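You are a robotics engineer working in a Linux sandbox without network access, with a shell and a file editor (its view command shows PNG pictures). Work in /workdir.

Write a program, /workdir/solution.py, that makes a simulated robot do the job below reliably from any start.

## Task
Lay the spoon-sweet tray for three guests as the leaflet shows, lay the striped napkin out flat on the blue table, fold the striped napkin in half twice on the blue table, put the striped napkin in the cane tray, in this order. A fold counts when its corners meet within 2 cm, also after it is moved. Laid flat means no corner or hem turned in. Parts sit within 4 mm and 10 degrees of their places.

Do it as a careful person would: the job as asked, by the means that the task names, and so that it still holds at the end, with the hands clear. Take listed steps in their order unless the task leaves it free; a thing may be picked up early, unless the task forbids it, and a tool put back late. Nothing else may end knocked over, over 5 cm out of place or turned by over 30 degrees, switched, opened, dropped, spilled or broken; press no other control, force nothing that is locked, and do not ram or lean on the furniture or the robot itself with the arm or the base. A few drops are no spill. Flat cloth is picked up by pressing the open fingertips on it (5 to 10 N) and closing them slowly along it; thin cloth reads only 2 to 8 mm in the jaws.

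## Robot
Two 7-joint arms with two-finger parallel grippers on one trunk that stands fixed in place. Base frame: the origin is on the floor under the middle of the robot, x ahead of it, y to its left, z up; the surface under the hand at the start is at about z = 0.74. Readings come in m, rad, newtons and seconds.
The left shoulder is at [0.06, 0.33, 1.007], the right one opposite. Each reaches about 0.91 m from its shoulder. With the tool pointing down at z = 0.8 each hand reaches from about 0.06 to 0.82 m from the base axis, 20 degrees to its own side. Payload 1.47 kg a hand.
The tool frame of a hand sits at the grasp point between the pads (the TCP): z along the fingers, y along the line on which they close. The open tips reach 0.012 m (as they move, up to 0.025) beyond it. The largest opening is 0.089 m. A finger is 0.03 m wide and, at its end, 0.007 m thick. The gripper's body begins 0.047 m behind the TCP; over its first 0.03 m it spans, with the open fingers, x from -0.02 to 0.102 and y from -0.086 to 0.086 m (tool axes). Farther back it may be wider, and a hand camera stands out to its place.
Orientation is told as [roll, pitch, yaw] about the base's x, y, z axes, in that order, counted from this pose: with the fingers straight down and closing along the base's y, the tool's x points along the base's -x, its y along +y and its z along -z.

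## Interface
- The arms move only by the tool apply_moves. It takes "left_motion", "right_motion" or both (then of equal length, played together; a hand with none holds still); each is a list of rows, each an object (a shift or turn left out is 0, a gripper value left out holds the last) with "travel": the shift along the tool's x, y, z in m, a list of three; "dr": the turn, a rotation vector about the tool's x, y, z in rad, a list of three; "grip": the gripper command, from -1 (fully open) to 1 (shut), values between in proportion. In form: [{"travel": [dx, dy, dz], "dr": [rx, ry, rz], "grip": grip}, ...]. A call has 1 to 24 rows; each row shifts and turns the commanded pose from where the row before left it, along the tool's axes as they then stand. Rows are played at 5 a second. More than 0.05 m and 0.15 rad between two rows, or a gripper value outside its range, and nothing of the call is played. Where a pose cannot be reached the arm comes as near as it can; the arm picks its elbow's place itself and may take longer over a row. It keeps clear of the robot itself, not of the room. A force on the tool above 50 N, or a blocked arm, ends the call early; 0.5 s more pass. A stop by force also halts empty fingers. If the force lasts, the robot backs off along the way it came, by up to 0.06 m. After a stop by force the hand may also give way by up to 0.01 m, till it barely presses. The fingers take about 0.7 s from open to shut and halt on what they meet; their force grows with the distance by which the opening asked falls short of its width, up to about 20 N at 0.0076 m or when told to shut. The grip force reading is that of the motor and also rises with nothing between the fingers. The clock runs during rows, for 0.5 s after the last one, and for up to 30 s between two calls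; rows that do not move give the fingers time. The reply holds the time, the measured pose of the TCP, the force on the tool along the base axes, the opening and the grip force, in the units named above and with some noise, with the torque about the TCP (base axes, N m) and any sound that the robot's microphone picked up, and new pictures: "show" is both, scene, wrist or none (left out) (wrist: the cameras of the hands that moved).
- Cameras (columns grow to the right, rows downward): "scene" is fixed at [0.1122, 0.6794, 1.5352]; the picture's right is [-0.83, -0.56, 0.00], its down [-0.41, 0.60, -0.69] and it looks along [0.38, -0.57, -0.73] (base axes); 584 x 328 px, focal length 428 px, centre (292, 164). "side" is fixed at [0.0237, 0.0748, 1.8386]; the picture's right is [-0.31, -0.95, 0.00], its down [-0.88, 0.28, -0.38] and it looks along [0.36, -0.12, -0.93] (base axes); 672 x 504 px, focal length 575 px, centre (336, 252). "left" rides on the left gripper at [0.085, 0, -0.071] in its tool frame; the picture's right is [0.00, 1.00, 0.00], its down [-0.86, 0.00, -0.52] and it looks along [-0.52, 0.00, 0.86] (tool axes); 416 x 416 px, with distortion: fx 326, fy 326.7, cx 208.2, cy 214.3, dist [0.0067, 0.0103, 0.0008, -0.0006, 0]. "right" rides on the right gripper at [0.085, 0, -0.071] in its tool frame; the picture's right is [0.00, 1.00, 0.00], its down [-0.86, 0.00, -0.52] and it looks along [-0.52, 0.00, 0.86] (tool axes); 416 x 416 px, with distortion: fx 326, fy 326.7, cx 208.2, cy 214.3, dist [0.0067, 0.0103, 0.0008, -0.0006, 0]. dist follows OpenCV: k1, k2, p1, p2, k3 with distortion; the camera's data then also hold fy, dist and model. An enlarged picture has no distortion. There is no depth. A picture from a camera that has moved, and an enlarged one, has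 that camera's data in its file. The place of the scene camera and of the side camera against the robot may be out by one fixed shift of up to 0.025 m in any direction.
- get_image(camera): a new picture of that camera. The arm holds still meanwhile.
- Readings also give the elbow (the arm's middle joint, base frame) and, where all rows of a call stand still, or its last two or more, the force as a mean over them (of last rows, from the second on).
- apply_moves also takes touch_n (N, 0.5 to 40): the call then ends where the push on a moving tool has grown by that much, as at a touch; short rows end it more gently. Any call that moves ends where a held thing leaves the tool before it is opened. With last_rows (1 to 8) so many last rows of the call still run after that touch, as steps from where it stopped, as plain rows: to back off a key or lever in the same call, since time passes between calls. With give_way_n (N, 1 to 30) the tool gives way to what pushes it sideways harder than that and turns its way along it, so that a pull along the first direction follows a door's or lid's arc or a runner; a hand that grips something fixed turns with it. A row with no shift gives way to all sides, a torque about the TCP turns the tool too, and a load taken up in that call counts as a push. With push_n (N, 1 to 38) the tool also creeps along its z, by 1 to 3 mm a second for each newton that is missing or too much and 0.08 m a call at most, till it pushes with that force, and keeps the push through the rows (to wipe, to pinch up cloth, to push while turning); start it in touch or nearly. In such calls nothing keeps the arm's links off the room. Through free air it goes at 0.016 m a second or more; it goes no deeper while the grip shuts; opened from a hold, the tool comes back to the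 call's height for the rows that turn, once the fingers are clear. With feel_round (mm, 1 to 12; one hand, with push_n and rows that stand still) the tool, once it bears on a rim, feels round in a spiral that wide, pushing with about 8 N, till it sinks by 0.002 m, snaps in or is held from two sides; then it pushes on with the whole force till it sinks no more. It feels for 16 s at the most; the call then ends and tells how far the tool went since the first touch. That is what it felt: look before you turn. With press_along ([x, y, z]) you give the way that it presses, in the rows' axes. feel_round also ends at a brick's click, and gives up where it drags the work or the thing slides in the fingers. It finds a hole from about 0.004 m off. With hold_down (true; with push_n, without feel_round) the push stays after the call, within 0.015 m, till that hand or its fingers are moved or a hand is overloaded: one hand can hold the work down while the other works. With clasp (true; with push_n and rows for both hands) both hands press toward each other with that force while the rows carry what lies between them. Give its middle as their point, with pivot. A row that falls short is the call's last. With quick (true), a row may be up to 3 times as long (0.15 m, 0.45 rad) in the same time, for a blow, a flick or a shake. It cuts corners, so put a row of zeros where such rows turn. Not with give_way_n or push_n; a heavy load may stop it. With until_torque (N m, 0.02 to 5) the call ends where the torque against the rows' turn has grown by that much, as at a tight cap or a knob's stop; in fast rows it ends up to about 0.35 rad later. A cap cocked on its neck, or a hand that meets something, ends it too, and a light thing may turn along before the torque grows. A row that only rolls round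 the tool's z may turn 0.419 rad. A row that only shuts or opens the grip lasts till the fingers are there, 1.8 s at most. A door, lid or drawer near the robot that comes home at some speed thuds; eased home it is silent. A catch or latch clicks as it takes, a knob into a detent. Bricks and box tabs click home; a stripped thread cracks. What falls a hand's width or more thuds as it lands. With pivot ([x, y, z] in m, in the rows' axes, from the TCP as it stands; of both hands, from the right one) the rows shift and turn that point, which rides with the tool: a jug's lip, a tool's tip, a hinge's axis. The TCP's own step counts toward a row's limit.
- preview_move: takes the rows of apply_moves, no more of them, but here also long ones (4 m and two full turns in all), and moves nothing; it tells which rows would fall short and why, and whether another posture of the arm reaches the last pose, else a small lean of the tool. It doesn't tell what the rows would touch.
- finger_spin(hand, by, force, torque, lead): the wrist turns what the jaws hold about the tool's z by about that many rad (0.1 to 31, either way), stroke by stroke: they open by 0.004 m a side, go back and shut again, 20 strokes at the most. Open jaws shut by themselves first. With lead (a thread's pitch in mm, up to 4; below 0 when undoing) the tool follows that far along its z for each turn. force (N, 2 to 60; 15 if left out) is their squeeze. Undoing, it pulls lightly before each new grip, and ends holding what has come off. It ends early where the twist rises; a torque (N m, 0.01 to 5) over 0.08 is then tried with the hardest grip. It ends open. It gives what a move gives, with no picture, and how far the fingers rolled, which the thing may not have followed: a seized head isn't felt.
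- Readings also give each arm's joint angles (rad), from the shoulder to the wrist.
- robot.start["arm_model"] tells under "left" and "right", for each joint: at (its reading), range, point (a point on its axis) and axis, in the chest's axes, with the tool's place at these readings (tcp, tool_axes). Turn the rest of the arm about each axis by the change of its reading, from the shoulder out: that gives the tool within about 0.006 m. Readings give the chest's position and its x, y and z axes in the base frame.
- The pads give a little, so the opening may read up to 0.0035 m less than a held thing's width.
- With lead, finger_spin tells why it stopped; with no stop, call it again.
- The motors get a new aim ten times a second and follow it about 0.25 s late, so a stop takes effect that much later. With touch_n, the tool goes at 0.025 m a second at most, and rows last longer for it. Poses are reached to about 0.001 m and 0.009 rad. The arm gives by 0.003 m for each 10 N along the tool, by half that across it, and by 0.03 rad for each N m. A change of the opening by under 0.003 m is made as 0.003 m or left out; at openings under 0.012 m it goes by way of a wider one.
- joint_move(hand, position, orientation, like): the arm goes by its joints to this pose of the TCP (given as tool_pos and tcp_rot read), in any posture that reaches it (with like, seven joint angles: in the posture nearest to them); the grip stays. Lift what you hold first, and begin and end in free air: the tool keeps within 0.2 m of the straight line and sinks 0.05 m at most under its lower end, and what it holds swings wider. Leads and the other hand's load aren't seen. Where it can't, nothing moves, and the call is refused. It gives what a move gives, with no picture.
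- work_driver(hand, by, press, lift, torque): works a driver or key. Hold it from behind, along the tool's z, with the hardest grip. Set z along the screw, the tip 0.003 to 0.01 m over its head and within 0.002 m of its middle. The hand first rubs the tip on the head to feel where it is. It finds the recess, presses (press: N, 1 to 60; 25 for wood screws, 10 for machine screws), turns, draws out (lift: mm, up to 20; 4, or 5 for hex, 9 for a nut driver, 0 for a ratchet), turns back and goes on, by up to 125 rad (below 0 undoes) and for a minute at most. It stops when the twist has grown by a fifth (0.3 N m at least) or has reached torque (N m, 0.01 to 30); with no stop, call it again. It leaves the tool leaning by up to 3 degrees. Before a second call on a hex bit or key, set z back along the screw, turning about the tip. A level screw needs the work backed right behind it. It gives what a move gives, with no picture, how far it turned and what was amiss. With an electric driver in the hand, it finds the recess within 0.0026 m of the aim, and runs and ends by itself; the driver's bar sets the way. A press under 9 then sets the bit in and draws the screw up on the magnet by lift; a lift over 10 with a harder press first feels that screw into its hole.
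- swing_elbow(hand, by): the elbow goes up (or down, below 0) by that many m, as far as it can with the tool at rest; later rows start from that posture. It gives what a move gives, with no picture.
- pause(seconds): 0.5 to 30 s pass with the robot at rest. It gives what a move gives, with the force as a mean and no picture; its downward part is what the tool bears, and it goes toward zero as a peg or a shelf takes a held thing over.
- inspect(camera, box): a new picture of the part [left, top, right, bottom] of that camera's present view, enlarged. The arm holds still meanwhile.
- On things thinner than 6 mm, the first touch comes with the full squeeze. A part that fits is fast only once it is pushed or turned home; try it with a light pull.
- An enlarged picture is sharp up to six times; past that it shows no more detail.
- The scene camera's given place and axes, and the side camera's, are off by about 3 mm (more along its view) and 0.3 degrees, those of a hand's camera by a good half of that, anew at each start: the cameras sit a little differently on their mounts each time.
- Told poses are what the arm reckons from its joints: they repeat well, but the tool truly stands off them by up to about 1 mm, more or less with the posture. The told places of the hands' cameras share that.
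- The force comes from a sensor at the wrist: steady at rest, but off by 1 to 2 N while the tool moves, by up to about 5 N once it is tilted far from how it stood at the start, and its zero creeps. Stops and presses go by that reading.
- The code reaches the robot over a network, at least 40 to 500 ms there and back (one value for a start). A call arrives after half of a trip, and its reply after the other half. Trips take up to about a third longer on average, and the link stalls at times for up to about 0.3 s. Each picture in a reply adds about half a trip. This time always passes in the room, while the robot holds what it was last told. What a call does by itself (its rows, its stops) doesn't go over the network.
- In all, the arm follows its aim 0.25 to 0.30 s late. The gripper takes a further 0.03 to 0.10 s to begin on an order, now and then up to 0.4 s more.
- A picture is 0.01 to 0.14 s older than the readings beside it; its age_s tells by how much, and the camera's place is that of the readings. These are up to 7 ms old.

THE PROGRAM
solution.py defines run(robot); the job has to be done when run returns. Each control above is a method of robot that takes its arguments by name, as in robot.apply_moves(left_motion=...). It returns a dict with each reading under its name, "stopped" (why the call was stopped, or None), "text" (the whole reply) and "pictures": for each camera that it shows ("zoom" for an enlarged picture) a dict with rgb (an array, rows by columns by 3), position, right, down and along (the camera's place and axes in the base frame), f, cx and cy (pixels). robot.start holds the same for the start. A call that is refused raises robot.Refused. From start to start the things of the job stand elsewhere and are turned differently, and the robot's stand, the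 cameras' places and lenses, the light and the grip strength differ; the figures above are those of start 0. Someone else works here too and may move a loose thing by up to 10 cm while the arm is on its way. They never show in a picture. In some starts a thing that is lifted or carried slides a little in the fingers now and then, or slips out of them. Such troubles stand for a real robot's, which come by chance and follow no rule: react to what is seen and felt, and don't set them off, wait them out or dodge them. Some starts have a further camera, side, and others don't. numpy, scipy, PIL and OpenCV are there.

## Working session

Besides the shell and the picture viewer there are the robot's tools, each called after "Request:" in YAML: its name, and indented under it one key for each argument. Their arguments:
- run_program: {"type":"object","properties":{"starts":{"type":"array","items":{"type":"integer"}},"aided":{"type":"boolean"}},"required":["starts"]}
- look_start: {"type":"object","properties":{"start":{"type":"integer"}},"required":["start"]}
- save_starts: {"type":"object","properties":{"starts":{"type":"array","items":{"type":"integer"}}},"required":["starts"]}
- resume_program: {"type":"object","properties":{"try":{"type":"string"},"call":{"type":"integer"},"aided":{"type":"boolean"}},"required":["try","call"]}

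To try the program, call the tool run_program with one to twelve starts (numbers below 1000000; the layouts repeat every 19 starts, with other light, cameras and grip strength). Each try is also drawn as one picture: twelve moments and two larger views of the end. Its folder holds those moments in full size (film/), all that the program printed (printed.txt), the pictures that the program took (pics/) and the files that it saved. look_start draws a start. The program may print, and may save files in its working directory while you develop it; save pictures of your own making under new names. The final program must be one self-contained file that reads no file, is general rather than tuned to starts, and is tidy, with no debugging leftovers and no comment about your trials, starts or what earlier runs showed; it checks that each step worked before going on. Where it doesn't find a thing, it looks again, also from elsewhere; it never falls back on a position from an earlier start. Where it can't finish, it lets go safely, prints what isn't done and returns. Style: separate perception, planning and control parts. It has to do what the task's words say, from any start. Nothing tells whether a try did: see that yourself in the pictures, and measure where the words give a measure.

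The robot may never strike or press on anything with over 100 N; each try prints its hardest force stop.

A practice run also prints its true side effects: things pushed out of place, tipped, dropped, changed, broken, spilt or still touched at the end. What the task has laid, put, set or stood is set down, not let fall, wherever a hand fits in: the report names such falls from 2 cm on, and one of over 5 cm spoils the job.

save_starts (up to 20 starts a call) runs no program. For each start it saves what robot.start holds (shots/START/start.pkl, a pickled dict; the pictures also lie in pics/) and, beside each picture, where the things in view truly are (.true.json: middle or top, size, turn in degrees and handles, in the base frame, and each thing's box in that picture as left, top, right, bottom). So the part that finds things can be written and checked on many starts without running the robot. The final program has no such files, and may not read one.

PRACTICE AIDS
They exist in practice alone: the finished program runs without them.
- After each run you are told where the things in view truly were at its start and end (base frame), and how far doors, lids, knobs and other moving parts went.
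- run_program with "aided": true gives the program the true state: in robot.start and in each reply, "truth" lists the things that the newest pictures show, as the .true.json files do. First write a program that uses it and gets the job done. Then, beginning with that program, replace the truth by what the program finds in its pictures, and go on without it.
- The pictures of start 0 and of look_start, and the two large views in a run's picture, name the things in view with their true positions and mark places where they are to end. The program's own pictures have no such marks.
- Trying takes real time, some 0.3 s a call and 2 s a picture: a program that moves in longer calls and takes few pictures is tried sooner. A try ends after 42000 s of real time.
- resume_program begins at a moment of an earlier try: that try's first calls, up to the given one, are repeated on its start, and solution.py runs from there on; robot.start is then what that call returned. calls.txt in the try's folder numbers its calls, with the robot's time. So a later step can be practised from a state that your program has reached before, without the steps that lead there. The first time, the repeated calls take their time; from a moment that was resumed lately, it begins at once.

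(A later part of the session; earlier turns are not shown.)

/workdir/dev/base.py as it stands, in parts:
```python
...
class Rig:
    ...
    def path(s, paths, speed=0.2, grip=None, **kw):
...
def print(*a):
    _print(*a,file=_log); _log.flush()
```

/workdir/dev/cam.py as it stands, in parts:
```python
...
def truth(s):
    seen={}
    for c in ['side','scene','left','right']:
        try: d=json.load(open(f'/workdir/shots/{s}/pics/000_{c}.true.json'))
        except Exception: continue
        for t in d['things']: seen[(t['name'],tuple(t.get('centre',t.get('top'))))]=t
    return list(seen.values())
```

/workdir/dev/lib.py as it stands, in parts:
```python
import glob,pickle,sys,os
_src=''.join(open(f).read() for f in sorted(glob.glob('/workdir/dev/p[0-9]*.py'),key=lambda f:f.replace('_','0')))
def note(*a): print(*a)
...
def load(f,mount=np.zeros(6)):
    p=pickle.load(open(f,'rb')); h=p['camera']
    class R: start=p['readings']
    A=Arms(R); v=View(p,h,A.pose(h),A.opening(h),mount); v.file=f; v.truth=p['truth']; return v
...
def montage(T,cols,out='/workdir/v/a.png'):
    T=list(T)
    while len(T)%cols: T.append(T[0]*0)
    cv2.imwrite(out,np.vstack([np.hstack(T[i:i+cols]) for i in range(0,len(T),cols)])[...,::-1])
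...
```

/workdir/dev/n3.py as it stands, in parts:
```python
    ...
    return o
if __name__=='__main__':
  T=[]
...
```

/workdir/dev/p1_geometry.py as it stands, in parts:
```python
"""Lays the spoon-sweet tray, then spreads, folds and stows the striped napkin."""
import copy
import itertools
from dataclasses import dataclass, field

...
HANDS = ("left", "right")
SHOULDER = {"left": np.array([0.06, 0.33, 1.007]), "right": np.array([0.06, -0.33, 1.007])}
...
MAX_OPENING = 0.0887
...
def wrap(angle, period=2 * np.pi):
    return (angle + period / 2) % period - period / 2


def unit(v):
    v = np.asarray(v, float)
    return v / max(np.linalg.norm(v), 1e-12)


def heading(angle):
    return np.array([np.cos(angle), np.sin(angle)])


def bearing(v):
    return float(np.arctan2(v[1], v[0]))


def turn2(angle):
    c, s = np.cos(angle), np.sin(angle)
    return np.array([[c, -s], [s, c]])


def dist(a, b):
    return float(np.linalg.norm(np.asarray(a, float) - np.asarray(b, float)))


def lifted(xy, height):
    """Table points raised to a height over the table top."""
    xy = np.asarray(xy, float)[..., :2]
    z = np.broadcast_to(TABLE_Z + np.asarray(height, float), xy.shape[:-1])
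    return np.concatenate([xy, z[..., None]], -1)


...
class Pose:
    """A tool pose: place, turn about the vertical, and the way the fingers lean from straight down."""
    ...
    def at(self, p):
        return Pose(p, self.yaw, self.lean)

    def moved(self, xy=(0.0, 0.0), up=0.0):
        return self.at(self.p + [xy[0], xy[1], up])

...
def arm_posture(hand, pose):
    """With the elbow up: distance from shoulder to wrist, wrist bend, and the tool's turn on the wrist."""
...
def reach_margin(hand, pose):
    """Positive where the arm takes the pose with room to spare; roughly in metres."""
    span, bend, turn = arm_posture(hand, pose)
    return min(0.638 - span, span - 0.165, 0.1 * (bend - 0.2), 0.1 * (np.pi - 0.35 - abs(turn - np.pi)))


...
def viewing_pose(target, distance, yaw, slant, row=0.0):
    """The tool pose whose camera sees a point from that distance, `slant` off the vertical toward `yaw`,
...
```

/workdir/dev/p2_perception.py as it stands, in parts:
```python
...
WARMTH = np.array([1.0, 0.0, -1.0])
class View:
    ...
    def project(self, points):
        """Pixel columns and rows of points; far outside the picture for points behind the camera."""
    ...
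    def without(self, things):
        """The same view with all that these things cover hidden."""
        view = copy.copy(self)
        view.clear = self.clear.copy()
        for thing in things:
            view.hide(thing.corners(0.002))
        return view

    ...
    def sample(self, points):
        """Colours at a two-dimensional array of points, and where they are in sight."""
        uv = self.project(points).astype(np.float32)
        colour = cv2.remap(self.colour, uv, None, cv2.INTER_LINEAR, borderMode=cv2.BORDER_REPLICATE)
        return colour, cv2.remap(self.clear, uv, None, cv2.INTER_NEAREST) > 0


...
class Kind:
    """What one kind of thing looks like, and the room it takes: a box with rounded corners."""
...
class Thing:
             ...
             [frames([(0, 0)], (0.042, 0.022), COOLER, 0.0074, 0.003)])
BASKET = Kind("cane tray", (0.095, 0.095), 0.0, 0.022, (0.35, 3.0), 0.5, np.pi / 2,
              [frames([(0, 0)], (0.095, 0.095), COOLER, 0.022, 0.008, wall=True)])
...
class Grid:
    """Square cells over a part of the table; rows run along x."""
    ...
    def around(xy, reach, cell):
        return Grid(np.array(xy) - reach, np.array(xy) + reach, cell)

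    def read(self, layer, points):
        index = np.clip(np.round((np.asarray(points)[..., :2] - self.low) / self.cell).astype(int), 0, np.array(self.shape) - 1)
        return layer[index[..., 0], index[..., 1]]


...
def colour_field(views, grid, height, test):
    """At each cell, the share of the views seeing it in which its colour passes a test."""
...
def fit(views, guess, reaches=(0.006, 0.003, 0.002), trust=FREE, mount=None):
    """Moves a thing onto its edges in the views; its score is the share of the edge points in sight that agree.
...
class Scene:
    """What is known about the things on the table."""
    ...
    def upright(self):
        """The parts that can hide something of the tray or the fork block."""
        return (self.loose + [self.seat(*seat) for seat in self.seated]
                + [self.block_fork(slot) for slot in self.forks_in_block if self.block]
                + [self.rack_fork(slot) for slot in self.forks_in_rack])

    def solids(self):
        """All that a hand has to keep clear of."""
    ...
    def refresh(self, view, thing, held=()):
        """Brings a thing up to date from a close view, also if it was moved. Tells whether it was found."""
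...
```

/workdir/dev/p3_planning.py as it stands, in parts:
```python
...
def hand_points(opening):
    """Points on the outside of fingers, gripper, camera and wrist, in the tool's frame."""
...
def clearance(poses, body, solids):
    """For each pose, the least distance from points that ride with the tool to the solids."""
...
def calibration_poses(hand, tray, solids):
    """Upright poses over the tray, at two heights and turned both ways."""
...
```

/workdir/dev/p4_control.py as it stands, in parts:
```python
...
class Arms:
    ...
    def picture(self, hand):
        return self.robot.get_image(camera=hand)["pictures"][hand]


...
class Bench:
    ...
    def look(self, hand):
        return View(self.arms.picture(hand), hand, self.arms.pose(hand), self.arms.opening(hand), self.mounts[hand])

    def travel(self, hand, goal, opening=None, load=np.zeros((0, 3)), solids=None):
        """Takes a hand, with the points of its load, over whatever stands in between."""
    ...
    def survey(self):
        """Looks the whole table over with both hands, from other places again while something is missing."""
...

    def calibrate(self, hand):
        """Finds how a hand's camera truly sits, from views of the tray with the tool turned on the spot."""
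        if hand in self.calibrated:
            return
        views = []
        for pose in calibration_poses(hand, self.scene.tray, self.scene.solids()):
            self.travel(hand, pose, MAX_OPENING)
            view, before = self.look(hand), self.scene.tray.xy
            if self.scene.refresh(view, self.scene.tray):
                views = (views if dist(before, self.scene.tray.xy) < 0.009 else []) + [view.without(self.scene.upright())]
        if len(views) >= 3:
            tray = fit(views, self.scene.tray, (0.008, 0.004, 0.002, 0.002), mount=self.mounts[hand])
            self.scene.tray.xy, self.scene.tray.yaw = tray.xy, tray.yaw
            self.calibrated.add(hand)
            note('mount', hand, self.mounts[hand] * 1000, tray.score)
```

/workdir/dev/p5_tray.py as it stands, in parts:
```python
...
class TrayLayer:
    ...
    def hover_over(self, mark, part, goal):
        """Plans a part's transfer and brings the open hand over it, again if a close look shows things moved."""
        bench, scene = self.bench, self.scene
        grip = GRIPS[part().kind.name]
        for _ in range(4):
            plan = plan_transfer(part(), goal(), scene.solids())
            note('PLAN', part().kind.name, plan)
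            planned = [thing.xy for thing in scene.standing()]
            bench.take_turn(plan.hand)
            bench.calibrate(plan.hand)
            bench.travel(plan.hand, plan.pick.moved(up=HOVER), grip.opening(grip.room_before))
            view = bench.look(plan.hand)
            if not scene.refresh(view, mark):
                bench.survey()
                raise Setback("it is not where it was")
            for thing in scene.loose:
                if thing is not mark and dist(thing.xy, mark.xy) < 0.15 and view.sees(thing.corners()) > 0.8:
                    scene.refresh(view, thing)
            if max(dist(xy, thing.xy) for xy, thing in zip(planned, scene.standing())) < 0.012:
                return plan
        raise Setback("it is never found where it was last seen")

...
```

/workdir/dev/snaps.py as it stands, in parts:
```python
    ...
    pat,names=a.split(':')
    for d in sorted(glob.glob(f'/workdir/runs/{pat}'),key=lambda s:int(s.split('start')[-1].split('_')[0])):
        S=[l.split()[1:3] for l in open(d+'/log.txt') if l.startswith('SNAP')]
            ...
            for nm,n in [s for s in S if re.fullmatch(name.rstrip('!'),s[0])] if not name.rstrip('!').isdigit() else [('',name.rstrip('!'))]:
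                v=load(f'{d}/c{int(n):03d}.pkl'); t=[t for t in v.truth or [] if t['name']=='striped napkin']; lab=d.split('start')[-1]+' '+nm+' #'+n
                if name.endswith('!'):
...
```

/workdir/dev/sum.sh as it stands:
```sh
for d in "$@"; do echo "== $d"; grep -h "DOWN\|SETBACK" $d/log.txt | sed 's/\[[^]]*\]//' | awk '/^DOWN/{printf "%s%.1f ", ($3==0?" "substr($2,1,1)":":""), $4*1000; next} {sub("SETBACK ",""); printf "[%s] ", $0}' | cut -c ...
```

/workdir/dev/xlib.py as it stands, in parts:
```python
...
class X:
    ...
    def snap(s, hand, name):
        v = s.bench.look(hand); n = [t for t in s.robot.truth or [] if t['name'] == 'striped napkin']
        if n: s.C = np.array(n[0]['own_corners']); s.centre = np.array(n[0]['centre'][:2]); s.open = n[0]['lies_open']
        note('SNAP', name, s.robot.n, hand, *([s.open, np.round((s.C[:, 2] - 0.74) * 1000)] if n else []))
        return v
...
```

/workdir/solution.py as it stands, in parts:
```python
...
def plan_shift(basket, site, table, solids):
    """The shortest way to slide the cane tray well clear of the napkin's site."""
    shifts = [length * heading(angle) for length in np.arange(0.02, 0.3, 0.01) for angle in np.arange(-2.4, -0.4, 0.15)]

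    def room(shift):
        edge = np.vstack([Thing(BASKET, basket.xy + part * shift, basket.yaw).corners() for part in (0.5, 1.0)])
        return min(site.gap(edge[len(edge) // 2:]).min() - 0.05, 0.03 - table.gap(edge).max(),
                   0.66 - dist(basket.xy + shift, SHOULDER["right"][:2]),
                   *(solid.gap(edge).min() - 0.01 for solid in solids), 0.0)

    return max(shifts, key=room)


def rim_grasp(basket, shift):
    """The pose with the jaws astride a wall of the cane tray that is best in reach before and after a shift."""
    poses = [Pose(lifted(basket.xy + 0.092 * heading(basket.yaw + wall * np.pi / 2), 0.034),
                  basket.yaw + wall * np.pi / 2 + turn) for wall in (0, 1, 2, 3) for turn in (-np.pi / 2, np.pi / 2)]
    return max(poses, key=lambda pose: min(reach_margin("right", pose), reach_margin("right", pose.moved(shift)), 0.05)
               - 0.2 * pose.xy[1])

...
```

```bash
cd /workdir && mkdir -p dev/old && cp dev/p2b_napkin.py dev/p3b_napkin.py dev/old/ && cat > dev/p2b_napkin.py <<'E'


NAPKIN_SIDE = 0.27
NAPKIN = Kind("napkin", (NAPKIN_SIDE / 2, NAPKIN_SIDE / 2), 0.0, 0.002, period=np.pi / 2)
STRIPE_FROM_HEM = {True: 0.0445, False: 0.032}
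REDNESS = np.array([1.0, -1.0, 0.0])


def is_cloth(colour):
    return colour @ WARMTH > 0.3


def patch(xs, ys):
    return np.array(list(itertools.product(np.atleast_1d(xs), np.atleast_1d(ys))))


@dataclass
class Tip:
    """A place where the napkin's outline juts out: the way it points, the angle that the outline turns by,
    and how much it looks like one of the napkin's own corners."""
    xy: np.ndarray
    outward: np.ndarray
    turn: float
    likeness: float


class Cloth:
    """The napkin as views from above show it: the patch of warm colour on the table that has the most red in it."""

    def __init__(self, views, grid, scene):
        self.grid = grid
        in_picture = colour_field(views, grid, 0.001, lambda colour: 1) > 0
        views = [view.without(scene.solids()) for view in views]
        warm = colour_field(views, grid, 0.001, is_cloth) * (scene.table.gap(grid.xy) < -0.002)
        self.red = colour_field(views, grid, 0.001, lambda colour: np.clip((colour @ REDNESS - 0.5) / 0.4, 0, 1))
        labels, count = ndimage.label(ndimage.binary_opening(warm > 0.5, iterations=2))
        reds = ndimage.sum_labels(self.red, labels, np.arange(1, count + 2))
        self.mask = ndimage.binary_fill_holes(labels == reds.argmax() + 1)
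        self.share = self.mask.sum() * (grid.cell / NAPKIN_SIDE) ** 2
        self.found = self.share > 0.08
        self.whole = self.found and in_picture[ndimage.binary_dilation(self.mask, iterations=3)].all()
        if self.found:
            self.centre = grid.xy[self.mask].mean(0)
            self.outline = grid.xy[self.mask & ~ndimage.binary_erosion(self.mask)]

    def covers(self, points):
        return self.grid.read(self.mask, points)

    def box(self):
        """The smallest rectangle round the napkin."""
        centre, size, angle = cv2.minAreaRect(self.outline.astype(np.float32))
        return Thing(Kind("napkin", np.array(size) / 2, 0.0, 0.004), np.array(centre), np.radians(angle))

    def corners(self):
        """The outline's four outermost points, counterclockwise."""
        ways = heading(self.box().yaw + (np.arange(4) + 0.5) * np.pi / 2)
        return self.outline[(self.outline @ ways).argmax(0)]

    def tips(self):
        """The places that stay outermost over a wide range of directions, counterclockwise."""
        ways = heading(np.arange(120) * np.pi / 60)
        outermost, tips = self.outline[(self.outline @ ways).argmax(0)], []
        close = np.linalg.norm(outermost[:, None] - outermost, axis=-1) < 0.008
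        while close.sum(1).max() >= 8:
            group = close[close.sum(1).argmax()].copy()
            outward = unit(ways[:, group].sum(1))
            xy = self.outline[(self.outline @ outward).argmax()]
            tips.append(Tip(xy, outward, group.sum() * np.pi / 60, self.corner_likeness(xy)))
            close[group] = close[:, group] = False
        return sorted(tips, key=lambda tip: bearing(tip.outward))

    def corner_likeness(self, xy):
        """How well two hems at a right angle, with the first stripe at its proper distance, fit at a point."""
        spots = xy + patch((-0.002, 0, 0.002), (-0.002, 0, 0.002))
        angles, short, best = np.arange(0, 2 * np.pi, 0.06), np.linspace(0.003, 0.024, 6), 0.0
        cloth, red = self.mask.astype(np.float32), self.red
        for red_hem, mirror in itertools.product((True, False), (1, -1)):
            stripe = STRIPE_FROM_HEM[red_hem]
            long = np.linspace(0.003, stripe + 0.005, 10)
            tests = [(1 - cloth, patch(short - 0.004, (-0.003, -0.007))), (1 - cloth, patch((-0.003, -0.007), long - 0.004)),
                     (cloth, patch(short, 0.002)), (cloth, patch(0.002, long)),
                     (cloth - red, patch(short[:4], np.linspace(0.008, stripe - 0.01, 4))),
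                     (red, patch(short[:4], (stripe - 0.003, stripe + 0.003))),
                     (0.3 + 0.7 * red if red_hem else 1 - red, patch(short, 0.0015))]
            axes = np.stack([heading(angles).T, mirror * heading(angles + np.pi / 2).T], 1)
            shares = [self.grid.read(layer, spots[:, None, None] + points @ axes).mean(-1) for layer, points in tests]
            best = max(best, np.prod(shares, 0).max())
        return best

    def misshape(self, sides):
        """How far the napkin is from a rectangle with these sides, in its sides, diagonals and hems."""
        corners = self.corners()
        edges = np.roll(corners, -1, 0) - corners
        lengths = np.linalg.norm(edges, axis=1)
        off = min(np.abs(lengths - np.tile(order, 2)).max() for order in (sides, sides[::-1]))
        skew = abs(dist(corners[0], corners[2]) - dist(corners[1], corners[3])) / 2
        normals = edges @ turn2(np.pi / 2) / lengths[:, None]
        bulge = np.abs(((self.outline[:, None] - corners) * normals).sum(-1).max(1)).max()
        return max(off, skew, 1.5 * bulge)

    def agrees_with(self, view, scene):
        """Whether a closer view still shows the napkin's edge where it was."""
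        colour, seen = view.without(scene.solids()).sample(lifted(self.grid.xy, 0.001))
        inside = ndimage.distance_transform_edt(self.mask) - ndimage.distance_transform_edt(~self.mask)
        band = seen & (np.abs(np.abs(inside * self.grid.cell) - 0.012) < 0.005) & (scene.table.gap(self.grid.xy) < -0.005)
        return band.sum() < 300 or (is_cloth(colour) == self.mask)[band].mean() > 0.85
E
cat > dev/p3b_napkin.py <<'E'


SIDE = {"left": 1, "right": -1}
FINGERTIP = patch(np.linspace(-0.014, 0.014, 15), np.linspace(0.0005, 0.0065, 4))
CORNER_OPENING, FOLD_OPENING = 0.038, 0.044
TIP_LENGTH = 0.025


def plan_site(table, solids):
    """Where the napkin can lie flat with room round it and in reach of both hands."""
    ground, grid = Grid((0.05, -0.75), (0.95, 0.55), 0.002), Grid((0.3, -0.5), (0.7, 0.3), 0.004)
    free = 0.01 - table.gap(ground.xy)
    for solid in solids:
        free = np.minimum(free, solid.gap(ground.xy) - 0.2 * np.clip(solid.lift + solid.kind.height - 0.04, 0, 0.12))
    steps, best = np.linspace(-0.5, 0.5, 14) * NAPKIN_SIDE, None
    for yaw in np.arange(-0.4, 0.7, 0.05):
        site = Thing(NAPKIN, np.zeros(2), yaw)
        room = ground.read(free, grid.xy[:, :, None] + site.outward(patch(steps, steps))).min(-1)
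        reach = np.ones(grid.shape)
        for hand, end in itertools.product(HANDS, (-1, 1)):
            out = np.linalg.norm(grid.xy + site.outward((end * 0.13, SIDE[hand] * 0.12)) - SHOULDER[hand][:2], axis=-1)
            reach = np.minimum(reach, np.minimum(0.71 - out, out - 0.24))
        merit = np.minimum(room, 0.03) + 0.05 * room + 0.3 * np.minimum(reach, 0.1) - (reach < 0) - 0.01 * abs(yaw)
        cell = np.unravel_index(merit.argmax(), grid.shape)
        if best is None or merit[cell] > best[0]:
            best = merit[cell], Thing(NAPKIN, grid.xy[cell], yaw)
    return best[1]


def overview_pose(hand, spot, distance, turn=0.0):
    """A pose that looks straight down on a spot, or at a slant where that is out of reach."""
    yaw = bearing(spot - SHOULDER[hand][:2]) + np.pi + turn
    poses = [viewing_pose(lifted(spot, 0), distance, yaw, slant, 0.1) for slant in (0.1, 0.0, 0.2, -0.1, 0.3, -0.2, -0.35)]
    return max(poses, key=lambda pose: min(reach_margin(hand, pose), 0.02))


def plan_shift(basket, site, table, solids):
    """The shortest way to slide the cane tray well clear of the napkin's site."""
    shifts = [length * heading(angle) for length in np.arange(0, 0.3, 0.01) for angle in np.arange(-2.4, -0.4, 0.15)]

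    def room(shift):
        edge = np.vstack([Thing(BASKET, basket.xy + part * shift, basket.yaw).corners() for part in (0.5, 1.0)])
        return min(site.gap(edge[len(edge) // 2:]).min() - 0.08, 2 * (0.03 - table.gap(edge).max()),
                   0.66 - dist(basket.xy + shift, SHOULDER["right"][:2]),
                   *(solid.gap(edge).min() - 0.01 for solid in solids), 0.0)

    return max(shifts, key=room)


def rim_grasp(basket, shift, solids):
    """The pose with the jaws astride a wall of the cane tray that is best in reach before and after a shift."""
    def merit(pose):
        ends = [pose, pose.moved(shift)]
        return (min(*(reach_margin("right", end) for end in ends), 0.04) - 0.03 * abs(unit(pose.xy - basket.xy) @ turn2(np.pi / 2) @ unit(shift))
                + min(clearance(ends, hand_points(0.03), solids).min(), 0.02))

    return max((Pose(lifted(basket.xy + 0.092 * heading(wall), 0.034), wall + turn)
                for wall in basket.yaw + np.arange(4) * np.pi / 2 for turn in (-np.pi / 2, np.pi / 2)), key=merit)


def fingertips_at(hand, xy, height, yaw, lean=(0.0, 0.0)):
    """The pose with the shut fingertips at a point, leaning along the arm as far as its reach asks for."""
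    out, best = unit(xy - SHOULDER[hand][:2]), None
    for extra in sorted(np.linspace(-0.7, 0.7, 15), key=abs) if height > 0.03 else (0.0,):
        pose = Pose([0, 0, 0], yaw, lean + extra * out)
        pose = pose.at(lifted(xy, height) - TIP_LENGTH * pose.R[:, 2])
        margin = reach_margin(hand, pose)
        if best is None or margin > best[0]:
            best = margin, pose
        if margin > 0.02:
            break
    return best[1]


@dataclass
class Line:
    """The level line between the hands' fingertips. Its yaw is the way ahead, with the left hand on the left;
    `tilt` leans the fingers that way. A line without span is one hand's place."""
    middle: np.ndarray
    yaw: float
    span: float
    height: float = 0.0
    tilt: float = 0.0

    @staticmethod
    def between(left, right):
        return Line((left + right) / 2, bearing(left - right) - np.pi / 2, dist(left, right))

    def end(self, hand):
        return self.middle + SIDE[hand] * self.span / 2 * heading(self.yaw + np.pi / 2)

    def pose(self, hand, turn):
        return fingertips_at(hand, self.end(hand), self.height, self.yaw + turn, self.tilt * heading(self.yaw))


def hoist(first, last):
    """Lines that lead from the table up to where the cloth hangs, rising before they go across."""
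    return [Line(first.middle + (last.middle - first.middle) * t ** 1.5, first.yaw + (last.yaw - first.yaw) * t ** 1.5,
                 first.span, first.height + (last.height - first.height) * np.sin(t * np.pi / 2))
            for t in np.linspace(0, 1, 7)[1:]]


def drape(last, way, length, run):
    """Lines along which cloth of a length, hanging from the hands, is drawn onto the table in the way ahead (1)
    or back (-1). It is moving that way before its lower edge touches, and is then drawn on by `run`."""
    steps = [(length + run + 0.035, length + 0.014, 0.0), (length + run - 0.015, length - 0.008, 0.1),
             (0.035, 0.035, 1.0), (0.0, last.height + 0.012, 1.0), (0.0, last.height, 1.0)]
    return [Line(last.middle - way * back * heading(last.yaw), last.yaw, last.span, height, part * last.tilt)
            for back, height, part in steps]


@dataclass
class Pinch:
    """Where open jaws press on the cloth, and how the hand moves while they shut."""
    xy: np.ndarray
    closing: np.ndarray
    opening: float
    shift: np.ndarray


def pinch_near(cloth, xy, closing, opening, cover=0.55):
    """The spot nearest to a point at which both open fingertips lie on the cloth."""
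    spots = xy + patch(*[np.arange(-0.05, 0.05, 0.001)] * 2)
    axes = np.array([turn2(np.pi / 2) @ closing, closing])
    covered = np.min([cloth.covers(spots[:, None] + side * (FINGERTIP + (0, opening / 2)) @ axes).mean(1) for side in (-1, 1)], 0)
    return spots[(np.linalg.norm(spots - xy, axis=1) + np.maximum(cover - covered, 0)).argmin()]


@dataclass
class Carry:
    """Cloth is pinched, taken up along some lines and laid down along others; `turns` are the tools' yaws on a line."""
    pinches: dict
    turns: dict
    up: list
    down: list
    margin: float

    def start_pose(self, hand):
        return Pose(lifted(self.pinches[hand].xy, TIP_LENGTH), bearing(self.pinches[hand].closing) + np.pi / 2)

    def poses(self, lines):
        return {hand: [line.pose(hand, turn) for line in lines] for hand, turn in self.turns.items()}


def plan_carry(pinches, first, up, down, solids):
    """Turns each tool the way round that leaves the most room to its joints and to the things about."""
    pinches, turns, least = dict(pinches), {}, 1.0
    for hand, pinch in pinches.items():
        options = []
        for closing in (pinch.closing, -pinch.closing):
            turn = bearing(closing) + np.pi / 2 - first.yaw
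            poses = [Pose(lifted(pinch.xy, TIP_LENGTH), first.yaw + turn)] + [line.pose(hand, turn) for line in up + down]
            twists = np.array([arm_posture(hand, pose)[2] for pose in poses])
            margin = min(*(reach_margin(hand, pose) for pose in poses), 2 - np.abs(np.diff(twists)).max(),
                         clearance(poses, hand_points(pinch.opening), solids).min() + 0.005)
            if first.span:
                gap = first.span - 0.11 - 0.06 * max(SIDE[hand] * np.sin(turn), 0)
                margin = min(margin, gap + 0.02)
            options.append((min(margin, 0.015) - 0.001 * np.abs(twists - np.pi).max(), margin, turn, closing))
        _, margin, turns[hand], closing = max(options, key=lambda option: option[0])
        pinches[hand], least = replace(pinch, closing=closing), min(least, margin)
    return Carry(pinches, turns, up, down, least)


def plan_tug(cloth, tip, table, solids):
    """One hand draws a tip of the bunched napkin out sideways, low over the table."""
    pinch = Pinch(pinch_near(cloth, tip.xy, turn2(np.pi / 2) @ tip.outward, 0.036, 0.3), turn2(np.pi / 2) @ tip.outward, 0.036, np.zeros(2))
    first, carries = Line(pinch.xy, bearing(tip.outward), 0.0), []
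    for length, swing in itertools.product((0.21, 0.17, 0.13), (1.35, 1.55, 1.1, 1.8, 0.6, 0.0, -0.7, -1.35)):
        end = pinch.xy + length * heading(first.yaw + swing)
        up, down = [replace(first, height=0.025)], [Line(end, first.yaw + 0.6 * swing, 0.0, height) for height in (0.025, 0.006)]
        carry = plan_carry({"right": pinch}, first, up, down, solids)
        carry.margin = min(carry.margin, -table.gap(end) - 0.03, *(solid.gap(end) - 0.03 for solid in solids))
        if carry.margin > 0.005:
            return carry
        carries.append(carry)
    return max(carries, key=lambda carry: carry.margin)


def plan_spreading(cloth, left, right, site, solids, along=True):
    """Both hands take two tips, let the napkin hang from them, and draw it onto its site."""
    chord = Line.between(left.xy, right.xy)
    ahead, aside = heading(chord.yaw), heading(chord.yaw + np.pi / 2)
    way = -np.sign((cloth.centre - chord.middle) @ ahead)
    pinches = {}
    for hand, tip in zip(HANDS, (left, right)):
        inward = -SIDE[hand] * aside if along else -way * ahead
        pinches[hand] = Pinch(pinch_near(cloth, tip.xy, inward, CORNER_OPENING), inward, CORNER_OPENING, inward * CORNER_OPENING / 2)
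    first = Line.between(*(pinches[hand].xy + pinches[hand].shift for hand in HANDS))
    inset = 0.008 if along else 0.043
    last = Line(site.outward((way * (NAPKIN_SIDE / 2 - inset), 0)), first.yaw + wrap(site.yaw - first.yaw), first.span, 0.004)
    for run in (0.04, 0.02, 0.0):
        down = drape(last, way, NAPKIN_SIDE - inset, run)
        widest = [replace(line, span=0.2 if along else 0.255) for line in down]
        carry = plan_carry(pinches, first, hoist(first, down[0]), widest, solids)
        if carry.margin > 0.008:
            break
    return carry


def edge_merit(cloth, a, b):
    """How likely two tips are the ends of one of the napkin's hems."""
    length, ahead = dist(a.xy, b.xy), turn2(np.pi / 2) @ unit(b.xy - a.xy)
    across = (cloth.outline - a.xy) @ ahead
    beyond = min(across.max(), -across.min())
    if not 0.17 < length < NAPKIN_SIDE + 0.02:
        return -np.inf
    return (sum(tip.likeness + 0.5 * min(tip.turn, 1.4) for tip in (a, b)) - 8 * max(NAPKIN_SIDE - 0.005 - length, 0) - 25 * beyond)


def plan_fold(cloth, site, solids, tilt):
    """Both hands pinch up the ends of a middle line, let the halves hang together, and draw them onto the table."""
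    corners, best = cloth.corners(), None
    middles = (corners + np.roll(corners, -1, 0)) / 2
    for k in range(4):
        first, length = Line.between(middles[k], middles[k - 2]), dist(middles[k - 1], middles[k - 3]) / 2
        if first.span > 2.4 * length or abs(wrap(first.yaw - site.yaw)) > 2.0:
            continue
        first.span -= 0.016 if first.span > 0.2 else 0.01
        pinches = {hand: Pinch(first.end(hand), heading(first.yaw), FOLD_OPENING, np.zeros(2)) for hand in HANDS}
        hanging = length - FOLD_OPENING / 2
        for way, part in itertools.product((-1, 1), (0.0, 0.5, 1.0)):
            swing = part * wrap(site.yaw - first.yaw)
            last = Line(site.xy + way * (hanging - length / 2) * heading(first.yaw + swing), first.yaw + swing, first.span - 0.003, 0.008, -way * tilt)
            down = drape(last, way, hanging, 0.02)
            carry = plan_carry(pinches, first, [replace(first, height=0.1)] + hoist(replace(first, height=0.1), down[0])[1::2], down, solids)
            merit = min(carry.margin, 0.02) - 0.003 * abs(swing) - 0.002 * way
            if best is None or merit > best[0]:
                best = merit, carry
    return best[1]
E
sed -i 's/from dataclasses import dataclass, field/from dataclasses import dataclass, field, replace/' dev/p1_geometry.py
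python3 - <<'E'
import re
f='/workdir/dev/p4_control.py'; s=open(f).read()
a=s.index('    def calibrate(self, hand):')
s=s[:a]+'''    def calibrate(self, hand, tray):
        """Finds how a hand's camera truly sits, from views of a tray with the tool turned on the spot."""
        if hand in self.calibrated:
            return
        views = []
        for pose in calibration_poses(hand, tray, self.scene.solids()):
            self.travel(hand, pose, MAX_OPENING)
            view, before = self.look(hand), tray.xy
            if self.scene.refresh(view, tray):
                views = (views if dist(before, tray.xy) < 0.009 else []) + [view.without(self.scene.upright())]
        if len(views) >= 3:
            found = fit(views, tray, (0.008, 0.004, 0.002, 0.002), mount=self.mounts[hand])
            tray.xy, tray.yaw = found.xy, found.yaw
            self.calibrated.add(hand)
            note('mount', hand, self.mounts[hand] * 1000, found.score)
'''
open(f,'w').write(s)
f='/workdir/dev/p5_tray.py'; s=open(f).read()
s=s.replace("bench.calibrate(plan.hand)","bench.calibrate(plan.hand, scene.tray)")
open(f,'w').write(s)
E
cat > dev/t5.py <<'E'
# offline: Cloth on SNAP pictures: t5.py cols size run:names
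import sys,re,time; sys.path.insert(0,'/workdir/dev')
from lib import *
def scene_of(d):
    f=d+'/scene.pk'; S=Scene()
    if os.path.exists(f): S.__dict__.update(pickle.load(open(f,'rb')))
    else:
        S.survey([load(p) for p in sorted(glob.glob(d+'/c*.pkl'))[:10]]); pickle.dump(S.__dict__,open(f,'wb'))
    return S
def draw(v,c,truth,label,size,marks=()):
    g=Grid.around(c.centre if c.found else c.grid.xy.mean((0,1)),0.19,0.19*2/size)
    o=cv2.remap(v.picture['rgb'],v.project(lifted(g.xy,0.001)).astype(np.float32),None,cv2.INTER_LINEAR)[size-1::-1,size-1::-1].copy()
    def px(p): q=size-1-(np.array(p[:2])-g.low)/g.cell; return (int(round(q[1])),int(round(q[0])))
    if c.found:
        for t in c.tips(): cv2.line(o,px(t.xy),px(t.xy+0.012*t.outward),(255,255,255),1); cv2.putText(o,'%.1f %.2f'%(t.turn,t.likeness),px(t.xy+0.02*t.outward+[0,0.03]),0,0.36,(255,255,255),1)
        label+=' s%.2f m%.0f%s'%(c.share,1000*min(c.misshape(s) for s in ((.27,.27),(.27,.135),(.135,.135))),'' if c.whole else ' CUT')
    if truth:
        for i,p in enumerate(truth['own_corners']): cv2.circle(o,px(p),3,(255,255,0),1); cv2.putText(o,'%d'%i,px(np.add(p[:2],[-0.012,0])),0,0.36,(255,255,0),1)
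        label+=' T%.2f'%truth['lies_open']
    for P in marks: cv2.polylines(o,[np.array([px(p) for p in P])],False,(0,255,0),1)
    cv2.putText(o,label,(3,13),0,0.4,(255,255,255),1)
    return o
if __name__=='__main__':
    cols,size=int(sys.argv[1]),int(sys.argv[2]); T=[]
    for a in sys.argv[3:]:
        pat,names=a.split(':')
        for d in sorted(glob.glob(f'/workdir/runs/{pat}'),key=lambda s:int(s.split('start')[-1])):
            S=scene_of(d); S.basket=None if 0 else S.basket
            for nm,n in [l.split()[1:3] for l in open(d+'/log.txt') if l.startswith('SNAP') and re.fullmatch(names,l.split()[1])]:
                v=load(f'{d}/c{int(n):03d}.pkl'); t=[t for t in v.truth if t['name']=='striped napkin'][0]
                k=[t for t in v.truth if t['name']=='cane tray']
                if k: S.basket.xy=np.array((k[0].get('top') or k[0]['centre'])[:2])
                t0=time.time(); c=Cloth([v],Grid.around(t['centre'][:2],0.28,0.001),S); T.append(draw(v,c,t,d.split('start')[-1]+' '+nm,size)); t1=time.time()-t0
    print(t1); montage(T,cols)
E
export OMP_NUM_THREADS=1; python3 dev/t5.py 5 310 '021_*:start|pass1|fold.'
```

```text
0.12529587745666504
```

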